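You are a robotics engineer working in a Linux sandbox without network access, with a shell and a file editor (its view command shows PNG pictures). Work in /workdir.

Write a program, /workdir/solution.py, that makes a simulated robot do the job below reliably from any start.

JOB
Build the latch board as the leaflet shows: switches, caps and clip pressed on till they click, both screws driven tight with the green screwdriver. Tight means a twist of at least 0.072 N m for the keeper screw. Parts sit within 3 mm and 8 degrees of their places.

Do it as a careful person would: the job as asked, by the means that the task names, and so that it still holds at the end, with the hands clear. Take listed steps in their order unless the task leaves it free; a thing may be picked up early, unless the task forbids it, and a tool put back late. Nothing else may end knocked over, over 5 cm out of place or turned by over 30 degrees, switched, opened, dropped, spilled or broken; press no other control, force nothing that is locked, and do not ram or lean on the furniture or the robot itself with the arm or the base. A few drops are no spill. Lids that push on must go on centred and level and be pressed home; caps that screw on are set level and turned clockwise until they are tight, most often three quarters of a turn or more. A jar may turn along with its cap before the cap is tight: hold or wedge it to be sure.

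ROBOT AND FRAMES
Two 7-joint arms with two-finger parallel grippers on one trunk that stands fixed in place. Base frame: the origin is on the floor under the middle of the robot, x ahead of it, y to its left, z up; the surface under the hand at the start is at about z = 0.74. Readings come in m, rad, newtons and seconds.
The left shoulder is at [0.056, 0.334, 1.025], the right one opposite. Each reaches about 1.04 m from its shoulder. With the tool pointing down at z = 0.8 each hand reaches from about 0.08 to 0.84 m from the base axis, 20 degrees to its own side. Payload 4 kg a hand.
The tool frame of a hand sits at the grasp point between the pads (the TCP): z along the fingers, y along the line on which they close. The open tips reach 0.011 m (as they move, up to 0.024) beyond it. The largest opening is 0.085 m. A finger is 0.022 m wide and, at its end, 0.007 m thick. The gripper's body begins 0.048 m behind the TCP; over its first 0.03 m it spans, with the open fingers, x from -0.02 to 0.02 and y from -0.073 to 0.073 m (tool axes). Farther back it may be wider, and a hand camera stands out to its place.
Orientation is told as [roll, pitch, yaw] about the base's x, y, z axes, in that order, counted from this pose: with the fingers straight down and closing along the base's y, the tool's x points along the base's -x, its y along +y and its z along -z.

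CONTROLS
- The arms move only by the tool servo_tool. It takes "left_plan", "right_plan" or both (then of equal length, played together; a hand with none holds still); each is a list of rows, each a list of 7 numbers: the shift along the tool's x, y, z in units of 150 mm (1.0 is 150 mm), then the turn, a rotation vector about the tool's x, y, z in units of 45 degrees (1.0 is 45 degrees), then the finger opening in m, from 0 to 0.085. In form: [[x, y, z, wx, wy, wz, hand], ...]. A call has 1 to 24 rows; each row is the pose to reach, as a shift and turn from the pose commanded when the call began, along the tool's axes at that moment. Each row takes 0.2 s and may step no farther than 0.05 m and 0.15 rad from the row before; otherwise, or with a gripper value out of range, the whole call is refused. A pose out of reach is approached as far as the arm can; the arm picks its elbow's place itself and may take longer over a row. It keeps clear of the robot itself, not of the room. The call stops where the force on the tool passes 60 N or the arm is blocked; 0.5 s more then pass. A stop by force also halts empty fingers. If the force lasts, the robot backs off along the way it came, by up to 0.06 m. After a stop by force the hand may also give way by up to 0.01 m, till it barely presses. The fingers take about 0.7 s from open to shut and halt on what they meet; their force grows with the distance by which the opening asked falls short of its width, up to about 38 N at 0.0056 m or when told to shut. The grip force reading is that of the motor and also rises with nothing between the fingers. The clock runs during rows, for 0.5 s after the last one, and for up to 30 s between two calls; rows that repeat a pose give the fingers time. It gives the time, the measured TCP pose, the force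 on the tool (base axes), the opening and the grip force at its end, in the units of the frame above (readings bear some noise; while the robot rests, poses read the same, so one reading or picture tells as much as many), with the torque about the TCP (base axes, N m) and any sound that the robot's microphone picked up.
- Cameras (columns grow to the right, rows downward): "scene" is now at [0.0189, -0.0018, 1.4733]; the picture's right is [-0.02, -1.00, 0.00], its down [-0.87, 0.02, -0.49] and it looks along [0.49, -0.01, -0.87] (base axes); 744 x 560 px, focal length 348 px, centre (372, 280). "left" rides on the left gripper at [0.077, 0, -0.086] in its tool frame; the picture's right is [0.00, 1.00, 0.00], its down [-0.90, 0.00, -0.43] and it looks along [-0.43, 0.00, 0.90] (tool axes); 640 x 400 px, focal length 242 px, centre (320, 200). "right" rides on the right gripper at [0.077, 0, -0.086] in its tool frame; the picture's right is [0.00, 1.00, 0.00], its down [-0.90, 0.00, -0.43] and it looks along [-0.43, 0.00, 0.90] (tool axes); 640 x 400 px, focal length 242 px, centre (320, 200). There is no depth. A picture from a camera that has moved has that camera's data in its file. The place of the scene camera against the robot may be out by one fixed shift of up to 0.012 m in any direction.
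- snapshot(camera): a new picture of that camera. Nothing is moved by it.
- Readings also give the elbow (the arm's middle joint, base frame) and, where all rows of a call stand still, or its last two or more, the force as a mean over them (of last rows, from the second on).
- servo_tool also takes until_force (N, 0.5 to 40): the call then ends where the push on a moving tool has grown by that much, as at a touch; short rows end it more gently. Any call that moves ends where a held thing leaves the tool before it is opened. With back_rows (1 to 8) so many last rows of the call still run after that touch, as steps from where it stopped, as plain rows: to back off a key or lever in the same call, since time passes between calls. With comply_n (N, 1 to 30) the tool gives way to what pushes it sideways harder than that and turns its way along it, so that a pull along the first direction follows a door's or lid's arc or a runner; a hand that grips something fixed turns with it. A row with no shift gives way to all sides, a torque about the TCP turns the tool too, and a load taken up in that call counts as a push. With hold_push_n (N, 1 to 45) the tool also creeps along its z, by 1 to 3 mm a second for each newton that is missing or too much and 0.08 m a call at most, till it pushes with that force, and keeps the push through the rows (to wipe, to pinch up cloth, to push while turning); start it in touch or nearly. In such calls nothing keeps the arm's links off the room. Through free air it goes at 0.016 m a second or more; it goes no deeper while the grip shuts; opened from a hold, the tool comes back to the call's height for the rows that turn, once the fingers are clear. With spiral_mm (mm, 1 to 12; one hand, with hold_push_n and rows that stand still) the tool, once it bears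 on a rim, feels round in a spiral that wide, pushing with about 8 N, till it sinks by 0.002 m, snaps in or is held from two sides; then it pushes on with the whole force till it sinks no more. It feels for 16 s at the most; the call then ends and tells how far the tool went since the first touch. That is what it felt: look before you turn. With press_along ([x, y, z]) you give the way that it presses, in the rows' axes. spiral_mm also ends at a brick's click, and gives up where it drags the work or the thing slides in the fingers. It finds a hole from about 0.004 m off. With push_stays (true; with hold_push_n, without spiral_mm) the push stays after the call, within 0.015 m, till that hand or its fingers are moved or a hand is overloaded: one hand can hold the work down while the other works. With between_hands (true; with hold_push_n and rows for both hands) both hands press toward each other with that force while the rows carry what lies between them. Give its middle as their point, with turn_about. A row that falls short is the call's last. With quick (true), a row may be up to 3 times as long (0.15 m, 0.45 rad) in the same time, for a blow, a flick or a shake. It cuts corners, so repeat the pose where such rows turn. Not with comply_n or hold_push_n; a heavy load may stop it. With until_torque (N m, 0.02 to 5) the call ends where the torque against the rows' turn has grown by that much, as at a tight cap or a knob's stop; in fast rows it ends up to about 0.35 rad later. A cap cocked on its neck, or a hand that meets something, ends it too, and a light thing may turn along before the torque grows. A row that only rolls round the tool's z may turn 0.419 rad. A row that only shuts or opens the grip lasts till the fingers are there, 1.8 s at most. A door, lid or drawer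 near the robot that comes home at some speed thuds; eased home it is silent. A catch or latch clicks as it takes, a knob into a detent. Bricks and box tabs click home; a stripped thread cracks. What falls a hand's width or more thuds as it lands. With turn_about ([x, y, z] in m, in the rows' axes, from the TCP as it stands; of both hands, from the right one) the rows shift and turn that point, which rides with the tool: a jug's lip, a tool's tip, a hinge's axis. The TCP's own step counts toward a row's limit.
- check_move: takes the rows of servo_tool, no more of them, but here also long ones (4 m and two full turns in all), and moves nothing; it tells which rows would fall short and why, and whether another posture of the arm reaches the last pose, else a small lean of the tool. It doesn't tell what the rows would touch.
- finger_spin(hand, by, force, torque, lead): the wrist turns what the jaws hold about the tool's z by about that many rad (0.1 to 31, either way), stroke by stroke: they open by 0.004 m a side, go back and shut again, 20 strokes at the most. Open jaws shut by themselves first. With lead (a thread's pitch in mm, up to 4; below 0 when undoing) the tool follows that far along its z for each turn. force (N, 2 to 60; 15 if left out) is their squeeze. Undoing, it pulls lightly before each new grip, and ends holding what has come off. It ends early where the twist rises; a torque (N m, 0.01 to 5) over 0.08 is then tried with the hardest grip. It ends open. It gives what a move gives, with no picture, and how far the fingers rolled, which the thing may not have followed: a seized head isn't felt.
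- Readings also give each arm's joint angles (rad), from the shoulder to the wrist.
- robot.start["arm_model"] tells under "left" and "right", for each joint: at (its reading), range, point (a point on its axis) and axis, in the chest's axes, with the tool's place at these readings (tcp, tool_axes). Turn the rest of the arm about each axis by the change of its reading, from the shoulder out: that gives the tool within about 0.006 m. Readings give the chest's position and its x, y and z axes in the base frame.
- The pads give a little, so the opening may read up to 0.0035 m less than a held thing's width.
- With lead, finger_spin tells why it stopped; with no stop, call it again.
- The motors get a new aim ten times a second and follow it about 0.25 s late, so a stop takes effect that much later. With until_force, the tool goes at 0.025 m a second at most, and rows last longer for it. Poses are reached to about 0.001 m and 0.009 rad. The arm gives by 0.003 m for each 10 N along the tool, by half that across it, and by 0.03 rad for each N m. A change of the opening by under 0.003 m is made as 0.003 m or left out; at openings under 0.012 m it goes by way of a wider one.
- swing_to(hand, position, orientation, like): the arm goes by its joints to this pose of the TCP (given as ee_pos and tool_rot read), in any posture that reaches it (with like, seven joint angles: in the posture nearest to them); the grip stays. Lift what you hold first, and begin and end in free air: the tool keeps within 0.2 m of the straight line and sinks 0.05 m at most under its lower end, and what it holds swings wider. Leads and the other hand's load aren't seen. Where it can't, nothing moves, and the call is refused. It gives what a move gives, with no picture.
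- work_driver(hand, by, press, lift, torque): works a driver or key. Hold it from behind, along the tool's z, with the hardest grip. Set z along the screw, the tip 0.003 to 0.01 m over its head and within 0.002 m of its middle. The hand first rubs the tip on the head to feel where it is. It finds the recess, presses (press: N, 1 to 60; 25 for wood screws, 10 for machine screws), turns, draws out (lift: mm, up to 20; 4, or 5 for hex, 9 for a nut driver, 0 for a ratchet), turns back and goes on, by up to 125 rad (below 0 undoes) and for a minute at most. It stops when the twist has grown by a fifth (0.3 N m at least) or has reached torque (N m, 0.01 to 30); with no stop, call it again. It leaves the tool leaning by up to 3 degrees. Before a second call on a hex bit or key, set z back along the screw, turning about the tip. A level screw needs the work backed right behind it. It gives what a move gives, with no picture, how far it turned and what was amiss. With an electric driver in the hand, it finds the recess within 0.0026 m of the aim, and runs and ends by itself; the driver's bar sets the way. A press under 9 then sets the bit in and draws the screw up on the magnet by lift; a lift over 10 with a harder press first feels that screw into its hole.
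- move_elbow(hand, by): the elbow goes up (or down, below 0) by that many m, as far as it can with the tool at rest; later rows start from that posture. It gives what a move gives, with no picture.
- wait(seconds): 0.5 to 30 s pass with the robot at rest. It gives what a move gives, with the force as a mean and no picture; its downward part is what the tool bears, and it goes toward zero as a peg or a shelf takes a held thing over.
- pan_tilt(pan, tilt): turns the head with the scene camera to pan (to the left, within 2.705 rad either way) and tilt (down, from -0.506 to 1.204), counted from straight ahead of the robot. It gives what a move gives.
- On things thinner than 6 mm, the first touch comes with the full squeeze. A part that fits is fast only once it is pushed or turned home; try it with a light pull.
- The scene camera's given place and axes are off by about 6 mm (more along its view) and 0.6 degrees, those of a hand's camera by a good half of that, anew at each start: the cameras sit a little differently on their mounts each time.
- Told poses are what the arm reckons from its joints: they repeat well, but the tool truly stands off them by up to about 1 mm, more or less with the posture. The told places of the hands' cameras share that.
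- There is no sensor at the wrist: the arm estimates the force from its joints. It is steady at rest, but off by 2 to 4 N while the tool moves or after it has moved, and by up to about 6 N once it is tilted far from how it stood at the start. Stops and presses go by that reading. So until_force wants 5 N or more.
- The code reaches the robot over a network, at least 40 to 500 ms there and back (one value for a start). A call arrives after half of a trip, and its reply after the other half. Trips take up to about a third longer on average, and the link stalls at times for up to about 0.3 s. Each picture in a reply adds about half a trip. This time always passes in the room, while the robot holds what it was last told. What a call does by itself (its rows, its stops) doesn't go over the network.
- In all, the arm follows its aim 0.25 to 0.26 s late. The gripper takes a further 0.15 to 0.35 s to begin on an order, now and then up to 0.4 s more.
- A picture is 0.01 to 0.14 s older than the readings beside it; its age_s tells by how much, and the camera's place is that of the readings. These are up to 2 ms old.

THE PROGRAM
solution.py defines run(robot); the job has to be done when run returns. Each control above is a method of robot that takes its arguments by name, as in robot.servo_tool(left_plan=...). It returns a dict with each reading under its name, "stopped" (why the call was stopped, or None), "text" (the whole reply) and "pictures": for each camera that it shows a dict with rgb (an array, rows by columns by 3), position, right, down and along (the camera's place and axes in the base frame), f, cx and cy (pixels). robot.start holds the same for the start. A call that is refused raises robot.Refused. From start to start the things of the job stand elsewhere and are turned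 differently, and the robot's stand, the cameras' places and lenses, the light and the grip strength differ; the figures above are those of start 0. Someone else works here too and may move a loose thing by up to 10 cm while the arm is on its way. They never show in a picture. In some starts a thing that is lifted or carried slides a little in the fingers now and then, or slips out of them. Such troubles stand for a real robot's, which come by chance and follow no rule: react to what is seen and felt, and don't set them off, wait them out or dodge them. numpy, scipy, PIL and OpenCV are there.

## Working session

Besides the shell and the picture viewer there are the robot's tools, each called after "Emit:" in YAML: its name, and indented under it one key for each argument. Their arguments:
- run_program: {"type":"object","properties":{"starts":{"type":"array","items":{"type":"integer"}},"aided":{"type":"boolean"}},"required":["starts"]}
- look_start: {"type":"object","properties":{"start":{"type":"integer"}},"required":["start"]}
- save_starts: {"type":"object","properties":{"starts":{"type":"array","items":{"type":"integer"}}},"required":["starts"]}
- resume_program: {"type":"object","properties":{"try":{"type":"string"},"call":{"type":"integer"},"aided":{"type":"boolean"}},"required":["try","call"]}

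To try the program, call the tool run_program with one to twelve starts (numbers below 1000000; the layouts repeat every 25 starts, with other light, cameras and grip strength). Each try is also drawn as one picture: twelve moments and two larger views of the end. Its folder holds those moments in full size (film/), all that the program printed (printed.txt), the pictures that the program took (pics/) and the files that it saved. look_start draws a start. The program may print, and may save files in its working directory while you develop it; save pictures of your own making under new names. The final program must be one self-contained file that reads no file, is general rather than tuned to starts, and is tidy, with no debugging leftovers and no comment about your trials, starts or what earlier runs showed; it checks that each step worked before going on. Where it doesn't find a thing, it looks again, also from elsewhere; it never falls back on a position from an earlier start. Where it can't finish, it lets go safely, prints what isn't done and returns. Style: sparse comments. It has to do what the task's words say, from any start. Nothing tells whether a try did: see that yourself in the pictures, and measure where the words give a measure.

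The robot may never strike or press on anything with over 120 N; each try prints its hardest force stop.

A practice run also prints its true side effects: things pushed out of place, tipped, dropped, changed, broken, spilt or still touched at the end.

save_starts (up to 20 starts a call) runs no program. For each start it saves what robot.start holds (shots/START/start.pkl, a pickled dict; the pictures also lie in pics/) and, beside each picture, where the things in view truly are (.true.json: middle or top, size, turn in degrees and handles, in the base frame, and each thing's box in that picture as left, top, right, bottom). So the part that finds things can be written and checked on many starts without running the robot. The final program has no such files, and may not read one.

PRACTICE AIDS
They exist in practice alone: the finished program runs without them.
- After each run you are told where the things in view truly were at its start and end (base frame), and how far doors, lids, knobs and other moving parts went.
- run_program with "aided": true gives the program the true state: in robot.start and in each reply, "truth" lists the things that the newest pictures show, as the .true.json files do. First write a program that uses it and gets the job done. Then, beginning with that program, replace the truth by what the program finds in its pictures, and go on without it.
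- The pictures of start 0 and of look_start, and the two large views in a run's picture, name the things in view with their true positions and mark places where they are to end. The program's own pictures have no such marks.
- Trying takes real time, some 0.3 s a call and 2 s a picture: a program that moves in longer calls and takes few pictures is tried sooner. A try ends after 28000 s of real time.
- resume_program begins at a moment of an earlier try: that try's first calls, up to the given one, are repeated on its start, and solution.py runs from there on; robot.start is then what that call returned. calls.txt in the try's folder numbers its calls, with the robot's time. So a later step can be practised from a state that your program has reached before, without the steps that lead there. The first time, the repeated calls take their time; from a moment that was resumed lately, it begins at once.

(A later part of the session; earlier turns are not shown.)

```bash
cd /workdir && cat src/30_models.py src/40_arm.py src/50_kinds.py
```

```text
# ---------------------------------------------------------------- the things of the job

def at(x, y, z=0, yaw=0):
    return pose(np.array([x, y, z]) * MM, rot(EZ * yaw * DEG))


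def hole(x, y, r, z):
    return level(oval(x, y, r, 16), z), EZ


def band(x, r):
    loop = np.c_[np.full(24, x), oval(0, 0, r)]
    return [(np.array([a, b]), unit((a + b) * [0, 1, 1])) for a, b in zip(loop, np.roll(loop, -1, 0))]


def board_shape():
    solids = [prism(rect(-104, 104, -46, 50, 4), -4, 0), box(69, 75, -3, 3, 0, 5)]
    marks = []
    for x in (-58, 0, 58):
        solids += [prism(oval(x + s * 11.1, 30 - s * 5.15, 1.25, 16), 0, 6.6) for s in (-1, 1)]
        marks += [(level(rect(x - 16.5 - w, x + 16.5 + w, 19.5 - w, 40.5 + w, 1.5 + w), 0.01), EZ) for w in (-0.7, 0.7)]
    for x in (-94, 94):
        solids.append(prism(oval(x, 30, 6.85), 0, 11))
        marks.append(hole(x, 30, 2.74, 11))
    solids += [prism(oval(x, y, 3), 0, 15) for x, y in POSTS]
    solids += [prism(oval(x, y, 1.4, 16), 0, 4.5) for x in (-53, 7) for y in (-5.8, 5.8)]
    solids += [box(69.2, 98.8, y, y + 3.1, 0, 4) for y in (-38.5, -24.6)]
    solids += [box(x, x + 3.1, -35.4, -24.6, 0, 4) for x in (69.2, 95.7)]
    shape = Shape(solids, marks)
    return shape.only((shape.points[:, 1] < 45 * MM) & (shape.points[:, 2] > -MM))


def bar_shape(beyond=-1):
    shape = Shape([prism(rect(-101, 101, -6.2, 6.2, 2.5), 0, 8)], [hole(x, 0, 2.65, 8) for x in (-94, 94)], 0.5 if beyond > 0 else 1)
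    return shape.only(np.abs(shape.points[:, 0]) * (1.01 - np.abs(shape.along[:, 0]) ** 8) > beyond * MM)


def slide_shape():
    solids = [prism(rect(-66, 66, -8, 8, 2), 0, 9)]
    for x in (-58.6, 51.7):
        barb = np.array([(3.3, -26), (11.3, -19.8), (11.3, -18.3), (3.3, -18.3)]) + [x, 0]
        solids += [box(x - 3.3, x + 3.3, -26, -8, 0, 9), prism(barb, 0, 9)]
    return Shape(solids, [(level(rect(x - 4.1, x + 4.1, -3.3, 3.3), 9), EZ) for x in (-45, 35)])


POSTS = [(-36, 0), (24, 0), (-45, -30), (35, -30)]
BAR_SEAT = at(0, 30, 11)
BOARD = board_shape()
FIXTURE = Shape([box(-129, 129, -61, 61, -10, -4)] + [prism(oval(x, 0, 4.5, 12), -4, -1, False) for x in (-122.5, 122.5)] + [
    box(*sorted((a * 90, a * 119)), *sorted((b * 35, b * 61)), -4, 3) for a in (-1, 1) for b in (-1, 1)], gap=3)
SWITCH = Shape([prism(rect(-14.6, 14.6, -8.6, 8.6, 1.5), 0, 10), box(-8.9, -6, -11.05, -8.6, 3.5, 6.5),
                box(14.6, 22.5, -4.4, -3.6, 2.8, 7.4), box(14.6, 22.5, 3.6, 4.4, 2.8, 7.4)],
               [hole(-11.1, 5.15, 1.4, 10), hole(11.1, -5.15, 1.4, 10)], 0.5)
LEVER = Shape([prism(oval(0, 0, 8, 32), 0, 8.8), box(-33, 0, -3.5, 3.5, 0, 8.8), box(-33, -26, 3.5, 16, 0, 8.8)],
              [hole(0, 0, 3.35, 8.8)], 0.5)
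SLIDE = slide_shape()
CAP = Shape([lathe([(0, 7), (8.8, 7), (10, 5.8)], n=32)], gap=0.5)
CLIP = Shape([box(-7, 7, -7, 7, 0, 9), box(-7, 7, 3.8, 7, 9, 18), box(-7, 7, -7, -3.8, 9, 18)], gap=0.5)
SPRING = Shape([lathe([(-11, 4.9), (11, 4.9)]).moved(turn(EY, np.pi / 2))], gap=0.5)
BAR, BAR_ENDS = bar_shape(), bar_shape(20)
SCREW = Shape([lathe([(-16, 1.9), (0, 1.9)], n=16), lathe([(0, 4), (3.2, 4), (4.2, 3)])], gap=0.4)
DRIVER = Shape([lathe(profile).moved(turn(EY, np.pi / 2)) for profile in (
    [(-95.5, 4), (-92, 10.1), (-87, 14.6), (-80, 16.2), (-42, 16), (-28, 14.6), (-16, 12.2)],
    [(-16, 12.2), (0, 12.8), (6, 11.6), (9, 5.5)], [(9, 2.8), (103, 2.8), (108, 0.9)])],
    band(-79, 16.3) + band(-18, 12.7) + band(92, 2.9))


# ---------------------------------------------------------------- the gripper (tool axes)

DOWN = np.diag([-1.0, 1.0, -1.0])
CAMERA = pose([0.0766, 0, -0.0861], rot(-0.4445 * EY) @ rot(np.pi / 2 * EZ))
WIDE = 0.085
PAD = 0.011


def tip_depth(opening):
    """How far the fingertips reach beyond the TCP."""
    return np.sqrt(0.0575 ** 2 - (opening / 2 - 0.0057) ** 2) - 0.033


@functools.lru_cache(None)
def gripper_shape(mm):
    y, z = mm / 2 + 0.14, tip_depth(mm * MM) / MM
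    solids = [lathe([(-350, 46), (-143, 46)], n=12), lathe([(-143, 38), (-72, 38)], n=12),
              box(0, 78, -48, 48, -180, -143), box(55, 100, -23, 23, -120, -74), box(-20, 20, -32, 32, -72, -47)]
    for s in (-1, 1):
        for rings in ([(z - 37.5, 11, y, y + 6.5), (z, 11, y, y + 6.5)],
                      [(z - 38, 8, y + 5, y + 19), (z - 12, 7.5, y + 5, y + 14), (z - 3, 6, y + 5, y + 8)],
                      [(-72, 20, 5, y + 12), (z - 50, 19.5, y + 3, y + 19), (z - 38, 15, y + 5, y + 15)],
                      [(-74, 14, 30, 62 + y / 5), (z - 46, 13.5, y + 18, y + 35)]):
            solids.append(Solid([level(rect(-x, x, *sorted((s * a, s * b))), h) for h, x, a, b in rings]))
    return Shape(solids, gap=3)


def gripper(opening):
    return gripper_shape(int(round(np.clip(opening, 0, WIDE) / MM)))


@functools.lru_cache(None)
def gripper_skin(mm):
    """Close points on the fingers' ends, and sparse ones on the rest."""
    solids = gripper_shape(mm).solids
    ends = np.vstack([s.skin(2 * MM) for s in solids[5:7] + solids[9:11]])
    cut = tip_depth(mm * MM) - 0.022
    rest = np.vstack([s.skin(0.008) for s in solids])
    return ends[ends[:, 2] > cut], rest[rest[:, 2] <= cut]


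def pad_lines(opening):
    """The edges of the pads that the hand's camera sees."""
    y, z = opening / MM / 2 + 0.14, tip_depth(opening) / MM
    lines = [((8, 0, 0), (-8, 0, 0)), ((-11, 0, -5), (-11, 0, -36.5)), ((11, 0.6, -3.67), (11, 5.8, -3.67)),
             ((11, 6.42, -4), (11, 6.42, -12)), ((11, 1.4, -4), (11, 1.4, -36.5)), ((11, 2, -37.5), (11, 4.5, -37.5)),
             ((-11, 0.3, -37.5), (-11, 1.5, -37.5))]
    return Lines([(np.array(line) + [0, y, z]) * [1, s, 1] for line in lines for s in (-1, 1)])


def fit_mount(shots):
    """The camera's pose on the hand, from (view, pad lines) pairs taken in the tool's frame."""
    views, shapes = (list(k) for k in zip(*shots))
    eye, across = CAMERA[:3, 3], CAMERA[:3, :3]
    starts = [pose(across @ [a, b, 0] * MM) for a in (-4, 0, 4) for b in (-4, 0, 4)]
    rough = [fit(shapes, T, views, slack(3, 0.01), reaches=(6, 6, 4, 3, 2, 1.5), about=eye) for T in starts]
    T, _ = fit(shapes, max(rough, key=lambda r: r[1])[0], views, slack(3, 0.15), reaches=(2, 1.5, 1.5), about=eye)
    return inv(T) @ CAMERA


# ---------------------------------------------------------------- the arms

TABLE = 0.74
UPPER_ARM, FOREARM, HAND = 0.4208, 0.3143, 0.3105
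ELBOW_UP = [-0.2, 0.45, -0.75, 1.45, 0.3, 1.45, 2.55]


class Trouble(Exception):
    """A step did not work."""


class Dropped(Trouble):
    """What the hand held has left it."""

    def __init__(self, kind, place):
        super().__init__(f"the {kind.name} slipped out")
        self.kind, self.place = kind, np.r_[place[:2], TABLE]


def facing(yaw, pitch=0.0):
    """Fingers down, then pitched toward the camera's side, then turned about the vertical."""
    return rot(EZ * yaw) @ rot(EY * pitch) @ DOWN


def angle_about(a, b, axis):
    return np.arctan2(np.sum(np.cross(a, b) * axis, -1), np.sum(a * b, -1))


def between(A, B, share):
    return pose(A[:3, 3] + share * (B[:3, 3] - A[:3, 3]), A[:3, :3] @ rot(share * rotvec(inv(A) @ B)))


def line(A, B, step=0.04, swing=0.13):
    n = int(np.ceil(max(dist(A[:3, 3], B[:3, 3]) / step, np.linalg.norm(rotvec(inv(A) @ B)) / swing, 1)))
    return [between(A, B, (k + 1) / n) for k in range(n)]


class Link:
    """The robot, with its newest readings and the count of the snaps that it has heard."""

    def __init__(self, robot):
        self.robot, self.readings, self.snaps = robot, dict(robot.start), 0

    def call(self, control, **arguments):
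        try:
            reply = getattr(self.robot, control)(**arguments)
        except self.robot.Refused as refusal:
            raise Trouble(f"{control} was refused: {refusal}")
        self.readings.update(reply)
        self.snaps += "heard: snap" in reply["text"]
        return reply


class Arm:
    """bound: how far to its own side the middle of its elbow or wrist may go."""

    def __init__(self, link, name, scene):
        self.link, self.name, self.side = link, name, 1 if name == "left" else -1
        joints = link.robot.start["arm_model"][name]["point"]
        self.shoulder = np.array(joints[1]) + link.robot.start["chest position"]
        self.bound = table_end(scene, self.side) - 0.12
        self.mount, self.mat, self.grip = CAMERA, None, WIDE
        self.load, self.width = None, 0.0

    def reading(self, key):
        return np.array(self.link.readings[f"{self.name}_{key}"], float)

    @property
    def T(self):
        return pose(self.reading("ee_pos"), Rotation.from_euler("xyz", self.reading("tool_rot")).as_matrix() @ DOWN)

    @property
    def opening(self):
        return float(self.reading("opening"))

    @property
    def twist(self):
        return self.side * self.reading("joint angles")[6]

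    @property
    def tangled(self):
        """Whether its shoulder or its wrist is bent the other way than `posture` takes it to be."""
        joints = self.reading("joint angles")
        return abs(joints[0]) > 1.9 or abs(joints[2]) > 2.2 or joints[5] < 0.1

    @property
    def wields(self):
        """Whether it holds the screwdriver from behind."""
        return bool(self.load and self.load.kind is SCREWDRIVER and self.load.T[2, 0] > 0.9)

    @property
    def swivel(self):
        """How far the elbow is swung outward from its highest place."""
        top, wrist = self.limbs(self.T, 0)
        u, elbow = unit(wrist), self.reading("elbow") - self.shoulder
        return -self.side * angle_about(top - u * (top @ u), elbow, u)

    def limbs(self, T, swivel):
        """The elbow and the wrist, from the shoulder, at a pose of the tool."""
        wrist = T[..., :3, 3] - HAND * T[..., :3, 2] - self.shoulder
        d, u = np.linalg.norm(wrist, axis=-1, keepdims=True), unit(wrist)
        up = unit(EZ - u * u[..., 2:])
        bulge = up * np.cos(swivel) + self.side * np.cross(up, u) * np.sin(swivel)
        part = np.clip((d * d + UPPER_ARM ** 2 - FOREARM ** 2) / (2 * d), 0, UPPER_ARM - 1e-6)
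        return u * part + bulge * np.sqrt(UPPER_ARM ** 2 - part ** 2), wrist

    def posture(self, T):
        """Distance from shoulder to wrist, and the three wrist angles, with the elbow up and a little out."""
        z, (elbow, wrist) = T[..., :3, 2], self.limbs(T, 20 * DEG)
        forearm = unit(wrist - elbow)
        hinge = unit(np.cross(forearm, z))
        return (np.linalg.norm(wrist, axis=-1), angle_about(unit(np.cross(elbow, wrist)), hinge, forearm),
                np.arccos(np.clip(np.sum(forearm * z, -1), -1, 1)), angle_about(-hinge, T[..., :3, 1], z))

    def strain(self, T):
        """How awkward a pose is: 0 is easy, and from 1 on it counts as out of reach."""
        d, roll, bend, twist = self.posture(T)
        outward = self.side * (T[..., 1, 3] - HAND * T[..., 1, 2]) - self.bound
        return np.max([(d - 0.68) / 0.042, (0.33 - d) / 0.05, (np.abs(roll) - 1.5) / 0.6, (0.7 - bend) / 0.25,
                       (bend - 1.6) / 0.3, (np.abs(twist) - 2.4) / 0.6, outward / 0.04 + 1, 0 * d], 0)

    def safe_rows(self, poses):
        """Through how many of these poses the elbow stays within bounds, however it drifts on the way."""
        swivel, last = self.swivel, self.T
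        for k, T in enumerate(poses):
            swivel += 0.6 * np.linalg.norm(rotvec(inv(last) @ T)) + dist(last[:3, 3], T[:3, 3])
            if self.side * (self.shoulder + self.limbs(T, min(swivel, np.pi / 2))[0])[1] > self.bound:
                return k
            last = T
        return len(poses)

    def spare_elbow(self, poses):
        """Raises the elbow if the next poses could take it out of bounds. Gives how many of them to run now."""
        if self.safe_rows(poses) < min(len(poses), 6) and self.swivel > 10 * DEG:
            rise = (self.shoulder + self.limbs(self.T, 0)[0] - self.reading("elbow"))[2]
            self.check_load(self.link.call("move_elbow", hand=self.name, by=float(rise) + 0.005))
        return min(max(self.safe_rows(poses), 2), len(poses))

    def play(self, poses, grip=None, **options):
        """Runs through the poses. Rows count from the commanded pose, for which the measured one stands in."""
        self.grip = self.grip if grip is None else float(np.clip(grip, 0, WIDE))
        start, poses, reply = self.T, list(poses), None
        while poses:
            count = 24 if options else self.spare_elbow(poses[:24])
            steps = [inv(start) @ T for T in poses[:count]]
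            rows = [[*map(float, S[:3, 3] / 0.15), *map(float, rotvec(S) / (np.pi / 4)), self.grip] for S in steps]
            reply = self.servo(rows, **options)
            if reply["stopped"]:
                break
            start, poses = poses[:count][-1], poses[count:]
        return reply

    def servo(self, rows, **options):
        reply = self.link.call("servo_tool", **{f"{self.name}_plan": rows}, **options)
        self.check_load(reply)
        return reply

    def check_load(self, reply):
        if self.load and ("left the tool" in reply["text"] or self.opening < 0.4 * self.width):
            load, self.load = self.load, None
            raise Dropped(load.kind, apply(self.T @ load.T, load.kind.middle))

    def roll(self, angle):
        angles = np.linspace(0, angle, int(np.ceil(abs(angle) / 0.4)) + 1)
        return self.servo([[0, 0, 0, 0, 0, float(a / (np.pi / 4)), self.grip] for a in [*angles, angle]])

    def through(self, *stops, grip=None, rest=0, step=0.04, **options):
        """Goes in straight lines from stop to stop."""
        poses = []
        for A, B in zip((self.T,) + stops, stops):
            poses += line(A, B, step) + [B]
        return self.play(poses[:-1] + poses[-1:] * rest, grip, **options)

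    def route(self, start, goal, twist=None):
        """A straight way on which the hand rolls the way that the last joint allows."""
        za, zb = start[:3, 2], goal[:3, 2]
        tilt = unit(np.cross(za, zb)) * np.arccos(np.clip(za @ zb, -1, 1))
        roll = angle_about(rot(tilt) @ start[:3, 0], goal[:3, 0], zb)

        def way(roll, n):
            return [pose(start[:3, 3] + s * (goal[:3, 3] - start[:3, 3]), rot(s * tilt) @ start[:3, :3] @ rot(s * roll * EZ))
                    for s in np.arange(n + 1) / n]
        twists = np.unwrap(self.posture(np.array(way(roll, 30)))[3])
        twist = twists[0] if twist is None else twist
        roll -= 2 * np.pi * np.round((twists[-1] + twist + wrap(twists[0] - twist) - twists[0]) / (2 * np.pi))
        n = max(dist(start[:3, 3], goal[:3, 3]) / 0.04, np.hypot(roll, np.linalg.norm(tilt)) / 0.14, 1)
        return way(roll, int(np.ceil(n)))[1:]

    def is_at(self, goal, within=0.004, degrees=2.5):
        return dist(self.T[:3, 3], goal[:3, 3]) < within and np.linalg.norm(rotvec(inv(self.T) @ goal)) < degrees * DEG

        return self.play([self.T] * 3, opening)

    def rise(self, by, **options):
        return self.through(shifted(self.T, EZ * by), rest=1, **options)

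    def feel_down(self, to, force=6):
        """Sinks slowly toward a pose; tells whether it met something on the way."""
        return bool(self.through(to, step=2.5 * MM, rest=1, until_force=force)["stopped"])

    def push(self, force, rows=8, **options):
        self.play([self.T] * rows, hold_push_n=force, press_along=[float(k) for k in -self.T[2, :3]], **options)

    def look(self):
        view = View(self.link.call("snapshot", camera=self.name)["pictures"][self.name], self.T @ self.mount)
        for solid in gripper(self.opening).solids[4:]:
            view.paint(solid, self.T, view.blind)
        view.blind = cv2.dilate(view.blind, np.ones((3, 3), np.uint8))
        return view

    def calibrate(self):
        """Finds where the camera sits on the hand, from the pads at several openings."""
        shots = []
        for opening in (0.055, 0.012, 0.03, WIDE):
            self.play([self.T] * 5, opening)
            picture = self.link.call("snapshot", camera=self.name)["pictures"][self.name]
            shots.append((View(picture, CAMERA), pad_lines(self.opening)))
        self.mount = fit_mount(shots)


# ---------------------------------------------------------------- kinds of parts

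# Colours as (log red / green, log blue / green), less those of the mat.
TINTS = {"mat": (0, 0), "plain": (0.16, 0.12), "red": (0.98, 0.02), "orange": (0.66, -0.45), "wood": (0.39, -0.27),
         "yellow": (0.34, -0.84), "blue": (-0.17, 0.55), "green": (-0.45, -0.36)}
UPRIGHT, UPSIDE_DOWN, ON_EDGE, ON_END = np.eye(4), turn(EX, np.pi), turn(EX, -np.pi / 2), turn(EY, np.pi / 2)


class Grip:
    """A way to pinch a part, in mm. lean: how far (degrees) the hand may lean if it is to seat the part from
    this grip; None if the grip only serves to lay the part down another way."""

    def __init__(self, point, axis, width, lean=None):
        self.point, self.axis, self.width, self.lean = np.array(point) * MM, axis, width * MM, lean


class Kind:
    """rests: the ways it can lie, each with the turn after which it looks the same again. It is seated from
    the first of them, and the first `usual` are the likely ones."""

    def __init__(self, name, shape, tint, rests, grips, usual=1):
        self.name, self.shape, self.tint, self.grips, self.usual = name, shape, tint, grips, usual
        self.rests = []
        for T, period in rests:
            corners = apply(T, shape.corners)
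            low, high = corners.min(0), corners.max(0)
            self.rests.append((pose(-np.r_[(low + high)[:2] / 2, low[2]]) @ T, period * DEG))
        self.middle = (shape.corners.min(0) + shape.corners.max(0)) / 2
        self.radius = float(np.linalg.norm(shape.corners - self.middle, axis=1).max())
        self.skin = np.vstack([solid.skin(1.5 * MM) for solid in shape.solids])
        self.volume = sum(ConvexHull(solid.corners).volume for solid in shape.solids)

    def lying(self, rest, x, y, yaw):
        return pose([x, y, TABLE], rot(EZ * yaw)) @ self.rests[rest][0]


def switch_kind(name, tint):
    return Kind(name, SWITCH, tint, [(UPRIGHT, 360), (UPSIDE_DOWN, 360), (ON_EDGE, 360), (inv(ON_END), 360)],
                [Grip((6.5, 0, 5), EY, 17.2, 30), Grip((0, 0, 5), EZ, 10)])


BLACK_SWITCH, GREY_SWITCH = switch_kind("black switch", "plain"), switch_kind("grey switch", "plain")
RED_SWITCH = switch_kind("red switch", "red")
CAM_LEVER = Kind("cam lever", LEVER, "orange", [(UPRIGHT, 360), (UPSIDE_DOWN, 360), (ON_EDGE @ UPSIDE_DOWN, 360)],
                 [Grip((-12.5, 2, 4.4), EX, 41, 25), Grip((0, 0, 4.4), EY, 16), Grip((-14, 0, 4.4), EZ, 8.8)])
LATCH_SLIDE = Kind("latch slide", SLIDE, "plain", [(UPRIGHT, 360), (UPSIDE_DOWN, 360), (ON_EDGE, 360)],
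                   [Grip((x, 0, 4.5), EY, 16, 30) for x in (0, -20, 15)] + [Grip((0, 0, 4.5), EZ, 9)])
PUSH_CAP = Kind("cap", CAP, "blue", [(UPRIGHT, 0), (ON_END, 360), (UPSIDE_DOWN, 0)], [Grip((0, 0, 5), EY, 14, 25)])
WIRE_CLIP = Kind("clip", CLIP, "green", [(UPRIGHT, 180), (ON_END, 360), (ON_EDGE, 360), (UPSIDE_DOWN, 180)],
                 [Grip((0, 0, 9), EX, 14, 25), Grip((0, 0, 9), EY, 14, 25)], usual=3)
RETURN_SPRING = Kind("spring", SPRING, "plain", [(UPRIGHT, 180)], [Grip((0, 0, 0), EY, 9.7, 25)])
KEEPER_BAR = Kind("keeper bar", BAR, "yellow", [(UPRIGHT, 180), (ON_EDGE, 180)],
                  [Grip((x, 0, 4), EY, 12.4, 30) for x in (0, -30, 30)] + [Grip((x, 0, 4), EY, 12.4) for x in (-60, 60)]
                  + [Grip((0, 0, 4), EZ, 8)])
KEEPER_SCREW = Kind("screw", SCREW, "plain", [(turn(EY, 81 * DEG), 360), (UPSIDE_DOWN, 0)], [Grip((0, 0, 2), EY, 8, 7)])
SCREWDRIVER = Kind("screwdriver", DRIVER, "green", [(turn(EY, 4 * DEG), 360)],
                   [Grip((-6, 0, 0), EY, 25, 12), Grip((-6, 0, 7), EY, 25)]
                   + [Grip((x, 0, z), EY, 32) for x in (-50, -70) for z in (0, 7)])
KINDS = (BLACK_SWITCH, RED_SWITCH, GREY_SWITCH, CAM_LEVER, LATCH_SLIDE, PUSH_CAP, WIRE_CLIP, RETURN_SPRING, KEEPER_BAR,
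         KEEPER_SCREW, SCREWDRIVER)
SHINY = (KEEPER_SCREW, RETURN_SPRING)
TERMINALS = np.array([(x, y, 6) for x in (18, 20, 22) for y in (-4, 4)]) * MM
```

```bash
cd /workdir && cat src/55_seeing.py src/60_bench.py
```

```text
# ---------------------------------------------------------------- telling the parts in a picture

BARE, OWN, ALIKE, HIDDEN = range(4)
ON_TABLE = slack([3, 3, 0.01], [0.01, 0.01, 5])


def log_colours(view):
    logs = np.log(cv2.GaussianBlur(view.rgb, (0, 0), 0.7) + 3)
    return logs[..., ::2] - logs[..., 1:2], logs.mean(2)


def mat_colour(view, guess=(-0.13, -0.19), radii=(0.2, 0.12, 0.06)):
    colour = log_colours(view)[0][::4, ::4][view.blind[::4, ::4] == 0]
    for radius in radii:
        near = np.linalg.norm(colour - guess, axis=1) < radius
        guess = np.median(colour[near], 0) if near.sum() > 200 else guess
    return guess


def table_end(view, side):
    """How far to this side the mat shows in the head's picture. A wall may stand there."""
    x, y = np.meshgrid(np.arange(0.35, 0.95, 0.01), np.arange(0, 0.85, 0.005))
    uv = view.pixels(np.dstack([x, side * y, np.full(x.shape, TABLE)])).astype(np.float32)
    colour = cv2.remap(log_colours(view)[0], uv[..., 0], uv[..., 1], cv2.INTER_NEAREST)
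    mat = np.linalg.norm(colour - np.median(colour[(x < 0.55) & (y < 0.35)], 0), axis=2) < 0.1
    return float(y[(mat & view.shows(uv)).mean(1) > 0.25].max(initial=0.6))


def grown(mask, by=1):
    return cv2.dilate(mask.astype(np.uint8), np.ones((2 * by + 1,) * 2, np.uint8)) > 0


def tinted(view, names):
    return np.isin(view.tint, [list(TINTS).index(name) for name in names.split()])


def classify(view, mat):
    """Gives the view, for each pixel, `tint` (an index into TINTS), `shade` (log brightness over the mat's),
    `taken` (not the mat), `pale` (a trace of grey), `lime` (green in full light), `green` and `dark`."""
    colour, bright = log_colours(view)
    colour = colour - mat_colour(view, mat, (0.06, 0.05)).astype(np.float32)
    bare = ((np.linalg.norm(colour, axis=2) < 0.07) & (view.blind == 0)).astype(np.float32)
    small = [cv2.GaussianBlur(cv2.resize(k, None, fx=0.125, fy=0.125, interpolation=cv2.INTER_AREA), (0, 0), 2.5)
             for k in (bright * bare, bare)]
    usual = float(np.sum(bright * bare) / max(bare.sum(), 1))
    view.shade = bright - cv2.resize((small[0] + 0.01 * usual) / (small[1] + 0.01), bright.shape[::-1])
    view.tint = np.argmin([np.sum((colour - np.float32(t)) ** 2, 2) for t in TINTS.values()], 0).astype(np.uint8)
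    rough = cv2.morphologyEx(bright, cv2.MORPH_GRADIENT, np.ones((3, 3), np.uint8))
    coloured = grown(view.tint > 1, 2)
    view.tint[(view.tint == 0) & ((view.shade < -0.7) | (view.shade > 0.3) | (rough > 0.36))] = 1
    view.taken = (view.tint > 0) & (view.blind == 0)
    view.tint[(view.tint == 1) & coloured] = 0
    view.pale = (colour @ unit(TINTS["plain"]) > 0.055) & ~coloured
    view.lime = (colour @ unit(TINTS["green"]) > 0.06) & (view.shade > 0.12)
    view.green = (colour @ unit(TINTS["green"]) > 0.15) & (colour[..., 0] < -0.05)
    view.dark = (colour.min(2) > -0.05) & (view.shade < 0)
    return view


def region(view, kind):
    """The pixels that have this kind's colours, with small gaps closed."""
    mask = tinted(view, kind.tint)
    if kind is CAM_LEVER:
        mask |= grown(mask) & tinted(view, "wood")
    if kind in SHINY:
        mask |= view.pale & grown(mask, 3)
    if kind is WIRE_CLIP:
        mask |= view.lime & grown(mask, 20)
    size = max(int(0.0035 * view.f / (view.eye[2] - TABLE)) | 1, 3) if kind in SHINY else 3
    return closed(mask & (view.blind == 0), size)


def closed(mask, size):
    brush = cv2.getStructuringElement(cv2.MORPH_ELLIPSE, (size, size))
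    return ndimage.binary_fill_holes(cv2.morphologyEx(mask.astype(np.uint8), cv2.MORPH_CLOSE, brush))


def odd_pixels(view, floor):
    """The pixels that differ from the plain surface that most of this mask shows."""
    colour, bright = log_colours(view)
    rough = cv2.morphologyEx(bright, cv2.MORPH_GRADIENT, np.ones((3, 3), np.uint8))
    off = np.linalg.norm(colour - np.median(colour[floor], 0), axis=2)
    return (np.hypot(off / 0.1, (bright - np.median(bright[floor])) / 0.55) > 1) | (rough > 0.3)


def overlap(view, shape, T, crop, corner):
    """How well a silhouette matches the blob in a crop with this top left corner, and the silhouette's middle."""
    canvas = np.zeros(crop.shape, np.uint8)
    uv = np.rint((np.clip(view.pixels(apply(T, shape.corners)), -4000, 4000) - corner) * 16).astype(np.int32)
    for solid in np.split(uv, shape.ends):
        cv2.fillConvexPoly(canvas, cv2.convexHull(solid), 1, cv2.LINE_8, 4)
    m, n = cv2.moments(canvas), np.bincount(crop[canvas > 0], minlength=4)
    share = (n[OWN] + n[ALIKE]) / (n[BARE] + n[ALIKE] + 0.3 * n[HIDDEN] + np.count_nonzero(crop == OWN))
    return share, np.array([m["m10"], m["m01"]]) / max(m["m00"], 1) + corner


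def brass_share(view, points):
    uv = view.pixels(points)[None].astype(np.float32)
    brass = grown(tinted(view, "orange wood yellow")).astype(np.float32)
    return float(cv2.remap(brass, uv[..., 0], uv[..., 1], cv2.INTER_NEAREST).mean())


class Part:
    """A loose part as it was seen: how it lies, and how well that fits the picture."""

    def __init__(self, kind, rest, T, score):
        self.kind, self.rest, self.T, self.score = kind, rest, T, score

    @property
    def place(self):
        return apply(self.T, self.kind.middle)

    @property
    def propped(self):
        """Whether it lies on something other than the table."""
        return np.abs(self.T[2] - self.kind.lying(self.rest, 0, 0, 0)[2]) @ [0.1, 0.1, 0.1, 1] > MM


def lengthwise(view, kind, T, others=()):
    """Moves the bar along itself till its ends and holes match, which its long edges leave open."""
    if kind is not KEEPER_BAR:
        return T
    fits = [fit(BAR_ENDS, T @ at(x, 0), [view], slack([2, 0.3, 0.05], 0.03), T[:3, :3], others, (3, 2, 1.5)) for x in range(-18, 19, 2)]
    P, found = max(fits, key=lambda f: f[1] * min(len(visible_edges(BAR_ENDS, f[0], view, others)) / 30, 1))
    return P if found > 0.35 else T


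def faced(view, part):
    """Turns the reading of a cap or a switch over if the face toward the camera belies it.

    A cap has a dark hole underneath, and a switch has a white label on top.
    """
    kind, sight = part.kind, unit(apply(inv(part.T), view.eye))[2]
    if kind.shape not in (CAP, SWITCH) or abs(sight) < 0.3:
        return part

    def shades(spots):
        uv = view.pixels(apply(part.T, level(spots, 10 * (sight > 0)) * MM))
        return ndimage.map_coordinates(view.shade, uv.T[::-1], order=1, mode="nearest")
    if kind is PUSH_CAP:
        top = np.median(shades(oval(0, 0, 5))) - np.median(shades(oval(0, 0, 1.2))) < 0.3
    else:
        label = np.percentile(shades(np.mgrid[-8:8.1:0.5, -3:3.1:0.5].reshape(2, -1).T), [10, 90])
        top = np.ptp(label) > (0.16 if kind is GREY_SWITCH else 0.32)
    T = part.T @ at(0, 0, 10) @ UPSIDE_DOWN
    rests = [k for k, (rest, _) in enumerate(kind.rests) if rest[2, :3] @ T[2, :3] > 0.9]
    if top == (sight > 0) or not rests:
        return part
    return Part(kind, rests[0], fit(kind.shape, T, [view], ON_TABLE, reaches=(4, 3, 2, 1.5))[0], part.score)


def match(view, kind, crop, corner, rests):
    """The pose in which a part of this kind explains a blob best."""
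    pixels = np.argwhere(crop == OWN)[:, ::-1] + corner
    spot = view.ground(pixels.mean(0), TABLE + 0.005)
    spread_out = view.ground(pixels, spot[2]) - spot
    axis = np.linalg.svd(spread_out, full_matrices=False)[2][0]
    low, high = np.percentile(spread_out @ axis, [0.5, 99.5])
    long = kind.radius > 0.05
    slides = (0, low + kind.radius, high - kind.radius) if long and high - low < 1.9 * kind.radius else (0,)

    def centred(rest, yaw, slide=0):
        T = kind.lying(rest, *spot[:2], yaw)
        T = shifted(T, spot + slide * axis - view.ground(overlap(view, kind.shape, T, crop, corner)[1], spot[2]))
        return overlap(view, kind.shape, T, crop, corner)[0], rest, yaw, T
    tried = []
    for rest, slide in itertools.product(rests, slides):
        yaws = np.arange(0, max(kind.rests[rest][1], 1e-3), np.pi if long else 12 * DEG) + np.arctan2(axis[1], axis[0])
        row = [centred(rest, yaw, slide) for yaw in yaws]
        tried += [r for k, r in enumerate(row) if len(row) < 3 or r[0] >= max(row[k - 1][0], row[(k + 1) % len(row)][0])]
    tried.sort(key=lambda r: -r[0])
    best, shade = None, np.median(view.shade[pixels[:, 1], pixels[:, 0]])
    for share, rest, yaw, T in (r for r in tried[:5] if r[0] > max(0.4, tried[0][0] - 0.15)):
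        if kind in SHINY:
            share, _, _, T = max((centred(rest, yaw + a * DEG) for a in range(-8, 9, 2)), key=lambda r: r[0])
            score = share + (0.15 if kind is RETURN_SPRING else 0.08)
        else:
            T, found = fit(kind.shape, T, [view], ON_TABLE, reaches=(4, 3, 2, 1.5))
            score = 0.6 * overlap(view, kind.shape, T, crop, corner)[0] + 0.6 * found
        if kind.shape is SWITCH:
            score += 0.2 * brass_share(view, apply(T, TERMINALS)) - 0.1
        if kind in (BLACK_SWITCH, GREY_SWITCH):
            score -= np.clip((shade + 0.3) * (1 if kind is BLACK_SWITCH else -1), 0, 0.3)
        score -= 0.05 * (rest >= kind.usual)
        if best is None or score > best.score:
            best = Part(kind, rest, T, score)
    return faced(view, best) if best and len(rests) > 1 else best


def sightings(view, kind, hidden, near=None, within=1.0, any_rest=False):
    """The blobs in a view that look like a part of this kind, the best first."""
    hidden = np.pad(hidden[2:-2, 2:-2] | (view.blind[2:-2, 2:-2] > 0), 2, constant_values=True)
    labels, _ = ndimage.label(region(view, kind) & ~hidden, np.ones((3, 3)))
    coded = np.pad(np.where(hidden, HIDDEN, ALIKE * (labels > 0)).astype(np.uint8), 400, constant_values=HIDDEN)
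    found = []
    for label, (rows, columns) in enumerate(ndimage.find_objects(labels), 1):
        pixels = np.argwhere(labels[rows, columns] == label)[:, ::-1] + [columns.start, rows.start]
        spot = view.ground(pixels.mean(0), TABLE + 0.005)
        if len(pixels) < 12 or near is not None and dist(spot[:2], near[:2]) > within or dist(spot, view.eye) > 0.5:
            continue
        span = cv2.minEnclosingCircle(view.ground(pixels, spot[2])[:, :2].astype(np.float32) / MM)[1] * MM
        cut = not all(view.shows(pixels + d).all() for d in ((0, 2), (0, -2), (2, 0), (-2, 0)))
        if cut and kind.radius < 0.05 or not 0.5 * kind.radius < span < 1.2 * kind.radius + 0.003:
            continue
        uv = view.pixels(apply(kind.lying(0, *spot[:2], 0), kind.shape.corners))
        margin = int(min(0.6 * np.ptp(uv, axis=0).max() + 3, 400))
        corner, end = pixels.min(0) - margin, pixels.max(0) + margin
        crop = coded[corner[1] + 400:end[1] + 401, corner[0] + 400:end[0] + 401].copy()
        crop[tuple((pixels - corner).T[::-1])] = OWN
        seen = match(view, kind, crop, corner, range(len(kind.rests) if any_rest else kind.usual))
        found += [seen] if seen else []
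    return sorted(found, key=lambda s: -s.score)


def driver_sightings(view, hidden):
    """The screwdriver, told by its two green ends with the dark grip between them. It may lie on other things."""
    green = ndimage.binary_opening(view.green & ~hidden & (view.blind == 0))
    labels, count = ndimage.label(grown(green, 2))
    blobs = sorted((np.argwhere(green & (labels == k + 1))[:, ::-1] for k in range(count)), key=len)[-6:]
    found = []
    for ends in itertools.permutations([blob.mean(0) for blob in blobs], 2):
        back, front = view.ground(ends, TABLE + 0.022)
        u, v = np.rint(np.linspace(*ends, 20)[4:-4]).astype(int).T
        if 0.06 < dist(back, front) < 0.125 and view.dark[v, u].mean() > 0.6:
            for lift in (0, 0.012, 0.027):
                back, front = view.ground(ends, TABLE + 0.02 + lift)
                T = SCREWDRIVER.lying(0, 0, 0, np.arctan2(*(front - back)[1::-1]))
                T = shifted(T, np.r_[((back + front) / 2 - apply(T, -45 * MM * EX))[:2], lift])
                part = track(view, Part(SCREWDRIVER, 0, T, 0))
                part.score -= 0.05 * (lift > 0)
                found.append(part)
    return sorted(found, key=lambda s: -s.score)[:1]


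def track(view, part):
    """Finds a part by its edges alone, if it lies about as it was last seen."""
    starts = [shifted(part.T, np.array([x, y, 0]) * MM) for x, y in oval(0, 0, 3, 5)]
    freedom, axes = ON_TABLE, np.eye(3)
    if part.kind is SCREWDRIVER:
        starts += [shifted(part.T, unit(part.T[:3, 0] * [1, 1, 0]) * x * MM) for x in (-12, -7, 7, 12)]
        if part.propped:
            freedom, axes = slack(3, [0.01, 3, 5]), part.T[:3, :3]
    T, found = max((fit(part.kind.shape, T, [view], freedom, axes, reaches=(6, 4, 3, 2, 1.5)) for T in starts),
                   key=lambda f: f[1])
    return Part(part.kind, part.rest, T, 0.6 * (found + colour_share(view, part.kind, T)))


def colour_share(view, kind, T):
    """How much of a part in this pose would show in its own colours."""
    if kind is not SCREWDRIVER:
        body = (view.cover(kind.shape, T) > 0) & (view.blind == 0)
        return np.count_nonzero(region(view, kind)[body]) / (body.sum() + 20)
    eye, hits = unit(apply(inv(T), view.eye) * [0, 1, 1]), []
    for x0, x1, r, mask in ((-89, -83, 13, view.green), (-72, -24, 15, view.dark), (-13, 3, 12, view.green)):
        uv = view.pixels(apply(T, np.array([x * EX + r * rot(EX * a) @ eye for x in np.linspace(x0, x1, 4) for a in (-0.7, 0, 0.7)]) * MM))
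        hits += list(mask[tuple(np.rint(uv[view.shows(uv)]).astype(int).T[::-1])])
    return sum(hits) / (len(hits) + 1)


def looks_like(view, kind, T):
    """Whether what shows at this pose on the board has the part's colour, its shade or its glitter."""
    cover = view.cover(kind.shape, T) > 0
    body, ring = (mask & (view.blind == 0) for mask in (~grown(~cover, 2), grown(cover, 8) & ~cover))
    if not body.any():
        return False
    if kind in SHINY:
        return np.median(np.linalg.norm(np.dstack(view.slopes)[body], axis=1) / (view.rgb[body].mean(1) + 10)) > 0.14
    dark = np.median(view.shade[body]) < np.percentile(view.shade[ring], 75) - 0.17
    return dark if kind.tint == "plain" else region(view, kind)[body].mean() > 0.4 or dark and kind is WIRE_CLIP


# ---------------------------------------------------------------- the bench

CORNER, CELL, CELLS = np.array([0.24, -0.75]), 0.003, (260, 500)
CREDIBLE = 0.66


class Relief:
    """The height of whatever stands on the table, mm by mm."""

    def __init__(self, heights, things):
        self.fine = cv2.resize(heights, None, fx=CELL / MM, fy=CELL / MM, interpolation=cv2.INTER_NEAREST)
        solids = [(apply(T, solid.corners), margin) for shape, T, margin in things for solid in shape.solids]
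        for corners, margin in solids:
            hull = cv2.convexHull(np.stack(self.index(corners)[::-1], 1).astype(np.int32))
            u, v, w, h = np.array(cv2.boundingRect(hull)) + [-4, -4, 8, 8]
            patch = self.fine[max(v, 0):v + h, max(u, 0):u + w]
            mask = cv2.fillConvexPoly(np.zeros(patch.shape, np.uint8), hull - [max(u, 0), max(v, 0)], 1)
            np.maximum(patch, corners[:, 2].max() * grown(mask, margin), out=patch)
        self.coarse = cv2.dilate(self.fine, np.ones((9, 9), np.uint8)) + 2 * MM

    def index(self, points):
        index = ((points[..., :2] - CORNER + CELL / 2) / MM).astype(int)
        return tuple(np.clip(index[..., k], 0, n - 1) for k, n in enumerate(self.fine.shape))

    def room(self, T, opening, load=None):
        """How far the hand, with the points of its load, may sink from this pose."""
        ends, rest = gripper_skin(int(round(min(opening, WIDE) / MM)))
        ends, rest = apply(T, ends), apply(T, rest if load is None else np.vstack([rest, load]))
        return min((ends[:, 2] - self.fine[self.index(ends)]).min(), (rest[:, 2] - self.coarse[self.index(rest)]).min())


class Bench:
    """What is known of the table: the board, the loose and the seated parts, and what else is in the way."""

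    def __init__(self):
        self.cells = np.dstack([*(np.indices(CELLS) * CELL + CORNER[:, None, None]), np.full(CELLS, TABLE)])
        self.board, self.fixture, self.tape = None, None, -1.0
        self.loose, self.seated, self.failed = [], [], []
        self.big = self.clutter = np.zeros(CELLS, bool)
        self.heights = np.full(CELLS, TABLE, np.float32)

    def cell(self, points):
        index = np.rint((points[..., :2] - CORNER) / CELL).astype(int)
        return tuple(np.clip(index[..., k], 0, n - 1) for k, n in enumerate(CELLS))

    def footprint(self, shape, T, margin):
        mask = np.zeros(CELLS, np.uint8)
        for solid in shape.solids:
            cv2.fillConvexPoly(mask, cv2.convexHull(np.stack(self.cell(apply(T, solid.corners))[::-1], 1).astype(np.int32)), 1)
        return grown(mask, margin)

    def chart(self, views, tumbled=()):
        """Takes stock of the table from views all over it."""
        seen, bare, yellow = (np.zeros(CELLS, bool) for _ in range(3))
        for view in views:
            uv = view.pixels(self.cells)
            shown = view.shows(uv) & (np.linalg.norm(self.cells - view.eye, axis=2) < 0.45)
            u, v = np.rint(uv[shown]).astype(int).T
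            seen |= shown
            bare[shown] |= ~view.taken[v, u]
            yellow[shown] |= tinted(view, "yellow")[v, u]
        taken, yellow = seen & ~bare, yellow & ~bare
        bulky = ndimage.binary_opening(ndimage.binary_fill_holes(taken & ~grown(yellow)), np.ones((17, 17)))
        if self.board is None:
            self.find_board(views, bulky)
            self.find_bounds(bulky, yellow)
        taken &= np.abs(apply(inv(self.fixture), self.cells)[..., 0] - self.tape) > 0.014
        self.clutter, self.loose = taken & ~self.footprint(FIXTURE, self.fixture, 3) & ~grown(self.big, 2), []
        self.take_in([part for view in views for kind in KINDS for part in self.spot(view, kind, any_rest=kind in tumbled)])

    def find_bounds(self, bulky, yellow):
        """Notes the tape, the leaflet's stand and other big things."""
        local = apply(inv(self.fixture), self.cells)
        counts, edges = np.histogram(local[yellow][:, 0], np.arange(-0.8, -0.2, CELL))
        if counts.max() * CELL > 0.25:
            self.tape = float(np.mean(edges[:-1][counts > counts.max() / 2])) + CELL / 2
        behind = np.cumsum(np.maximum.accumulate(bulky & (local[..., 1] > 0.11), 0), 0)
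        self.big = (bulky & ~self.footprint(FIXTURE, self.fixture, 3)) | (behind > 0)
        stand = np.minimum(2.1 * CELL * ndimage.maximum_filter(behind, 5), 0.3)
        self.heights = np.float32(TABLE + np.maximum(stand, 0.045 * (self.big & (behind == 0))))

    def find_board(self, views, bulky):
        labels, count = ndimage.label(bulky)
        fits = []
        for label in range(1, count + 1):
            centre, size, angle = cv2.minAreaRect(self.cells[labels == label][:, :2].astype(np.float32) / MM)
            if abs(max(size) - 258) + abs(min(size) - 122) < 60:
                start = at(*centre, TABLE / MM + 10, angle + 90 * (size[0] < size[1]))
                near = sorted(views, key=lambda v: dist(v.ground(v.centre, TABLE), start[:3, 3]))[:4]
                for half in (0, np.pi):
                    T, _ = fit(FIXTURE, start @ turn(EZ, half), near, slack([4, 4, 0.1], [0.01, 0.01, 2]))
                    fits.append(fit(BOARD, T, near, slack([3, 3, 0.3], [0.02, 0.02, 1])) + (T,))
        if not any(found > 0.3 for _, found, _ in fits):
            raise Trouble("the board was not found")
        self.board, _, self.fixture = max(fits, key=lambda f: f[1])

    def spot(self, view, kind, near=None, within=1.0, any_rest=False):
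        """The loose parts of this kind that a view shows on this side of the tape."""
        if not hasattr(view, "table"):
            view.table = view.ground(np.dstack(np.indices(view.blind.shape)[::-1]), TABLE)
            covers = [view.cover(shape, T) for shape, T, _ in self.mounted()]
            view.hidden = grown(np.any(covers + [self.big[self.cell(view.table)]], 0))
        hidden = view.hidden
        if kind is KEEPER_BAR:
            hidden = hidden | (np.abs(apply(inv(self.fixture), view.table)[..., 0] - self.tape) < 0.011)
        if kind is SCREWDRIVER:
            parts = driver_sightings(view, self.big[self.cell(view.table)])
        else:
            parts = sightings(view, kind, hidden, near, within, any_rest)
        return [p for p in parts if p.score > CREDIBLE and self.ours(p.place)]

    def take_in(self, parts):
        """Notes the best reading of each thing seen, in place of what was thought to lie there."""
        kept = []
        for part in sorted(parts, key=lambda p: -p.score - p.kind.radius):
            if not any(self.clash(part, other) for other in kept):
                kept.append(part)
                self.sweep(part.kind.shape, part.T)
        self.loose = [old for old in self.loose if not any(self.clash(old, part) for part in kept)] + kept

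    def sweep(self, shape, T):
        self.clutter = self.clutter & ~self.footprint(shape, T, 3)

    def forget(self, part):
        """Counts what was taken for a part as clutter."""
        self.loose.remove(part)
        self.clutter = self.clutter | self.footprint(part.kind.shape, part.T, 0)

    @staticmethod
    def clash(a, b):
        return dist(a.place, b.place) < (0.6 * a.kind.radius + 0.002 if a.kind is b.kind else 0.007) or any(
            q.kind.shape.depth(apply(inv(q.T), p.place)) > -MM for p, q in ((a, b), (b, a)))

    def unexplained(self, kind):
        """Where things lie that no view has made out, those nearest in size to this kind first."""
        labels, count = ndimage.label(self.clutter, np.ones((3, 3)))
        spots = [self.cells[labels == label] for label in range(1, count + 1)]
        spots = [s for s in spots if len(s) > 1 and self.ours(s.mean(0)) and 0.3 < s[0, 0] < 0.92 and s[0, 1] > -0.55]
        return [s.mean(0) for s in sorted(spots, key=lambda s: abs(np.log(dist(s.min(0), s.max(0)) / (2 * kind.radius))))]

    def ours(self, place):
        return apply(inv(self.fixture), place)[0] > self.tape - 0.035

    def mounted(self):
        return [(FIXTURE, self.fixture, 1), (BOARD, self.board, 0)] + [
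            (shape, self.board @ local, 0) for shape, local in self.seated]

    def relief(self, without=None, clutter=True):
        clutter = ndimage.binary_opening(self.clutter, np.ones((2, 2))) & clutter
        return Relief(np.maximum(self.heights, np.float32(TABLE + 0.02) * clutter),
                      self.mounted() + [(p.kind.shape, p.T, 2) for p in self.loose if p is not without])

    def free_spot(self, kind, without=None):
        """A place within easy reach of both arms with room all round it."""
        taken = self.relief(without).fine[1::3, 1::3] > TABLE + MM
        room = np.minimum(ndimage.distance_transform_edt(~taken) * CELL, kind.radius + 0.06)
        x, y = self.cells[..., 0], self.cells[..., 1]
        beyond = np.maximum(np.hypot(x - 0.056, np.abs(y) + 0.334) - 0.69, 0)
        merit = room - 0.1 * np.hypot(1.5 * (x - 0.47), y) - 2 * beyond - (x < 0.34)
        return self.cells[np.unravel_index(np.argmax(merit), CELLS)]
```

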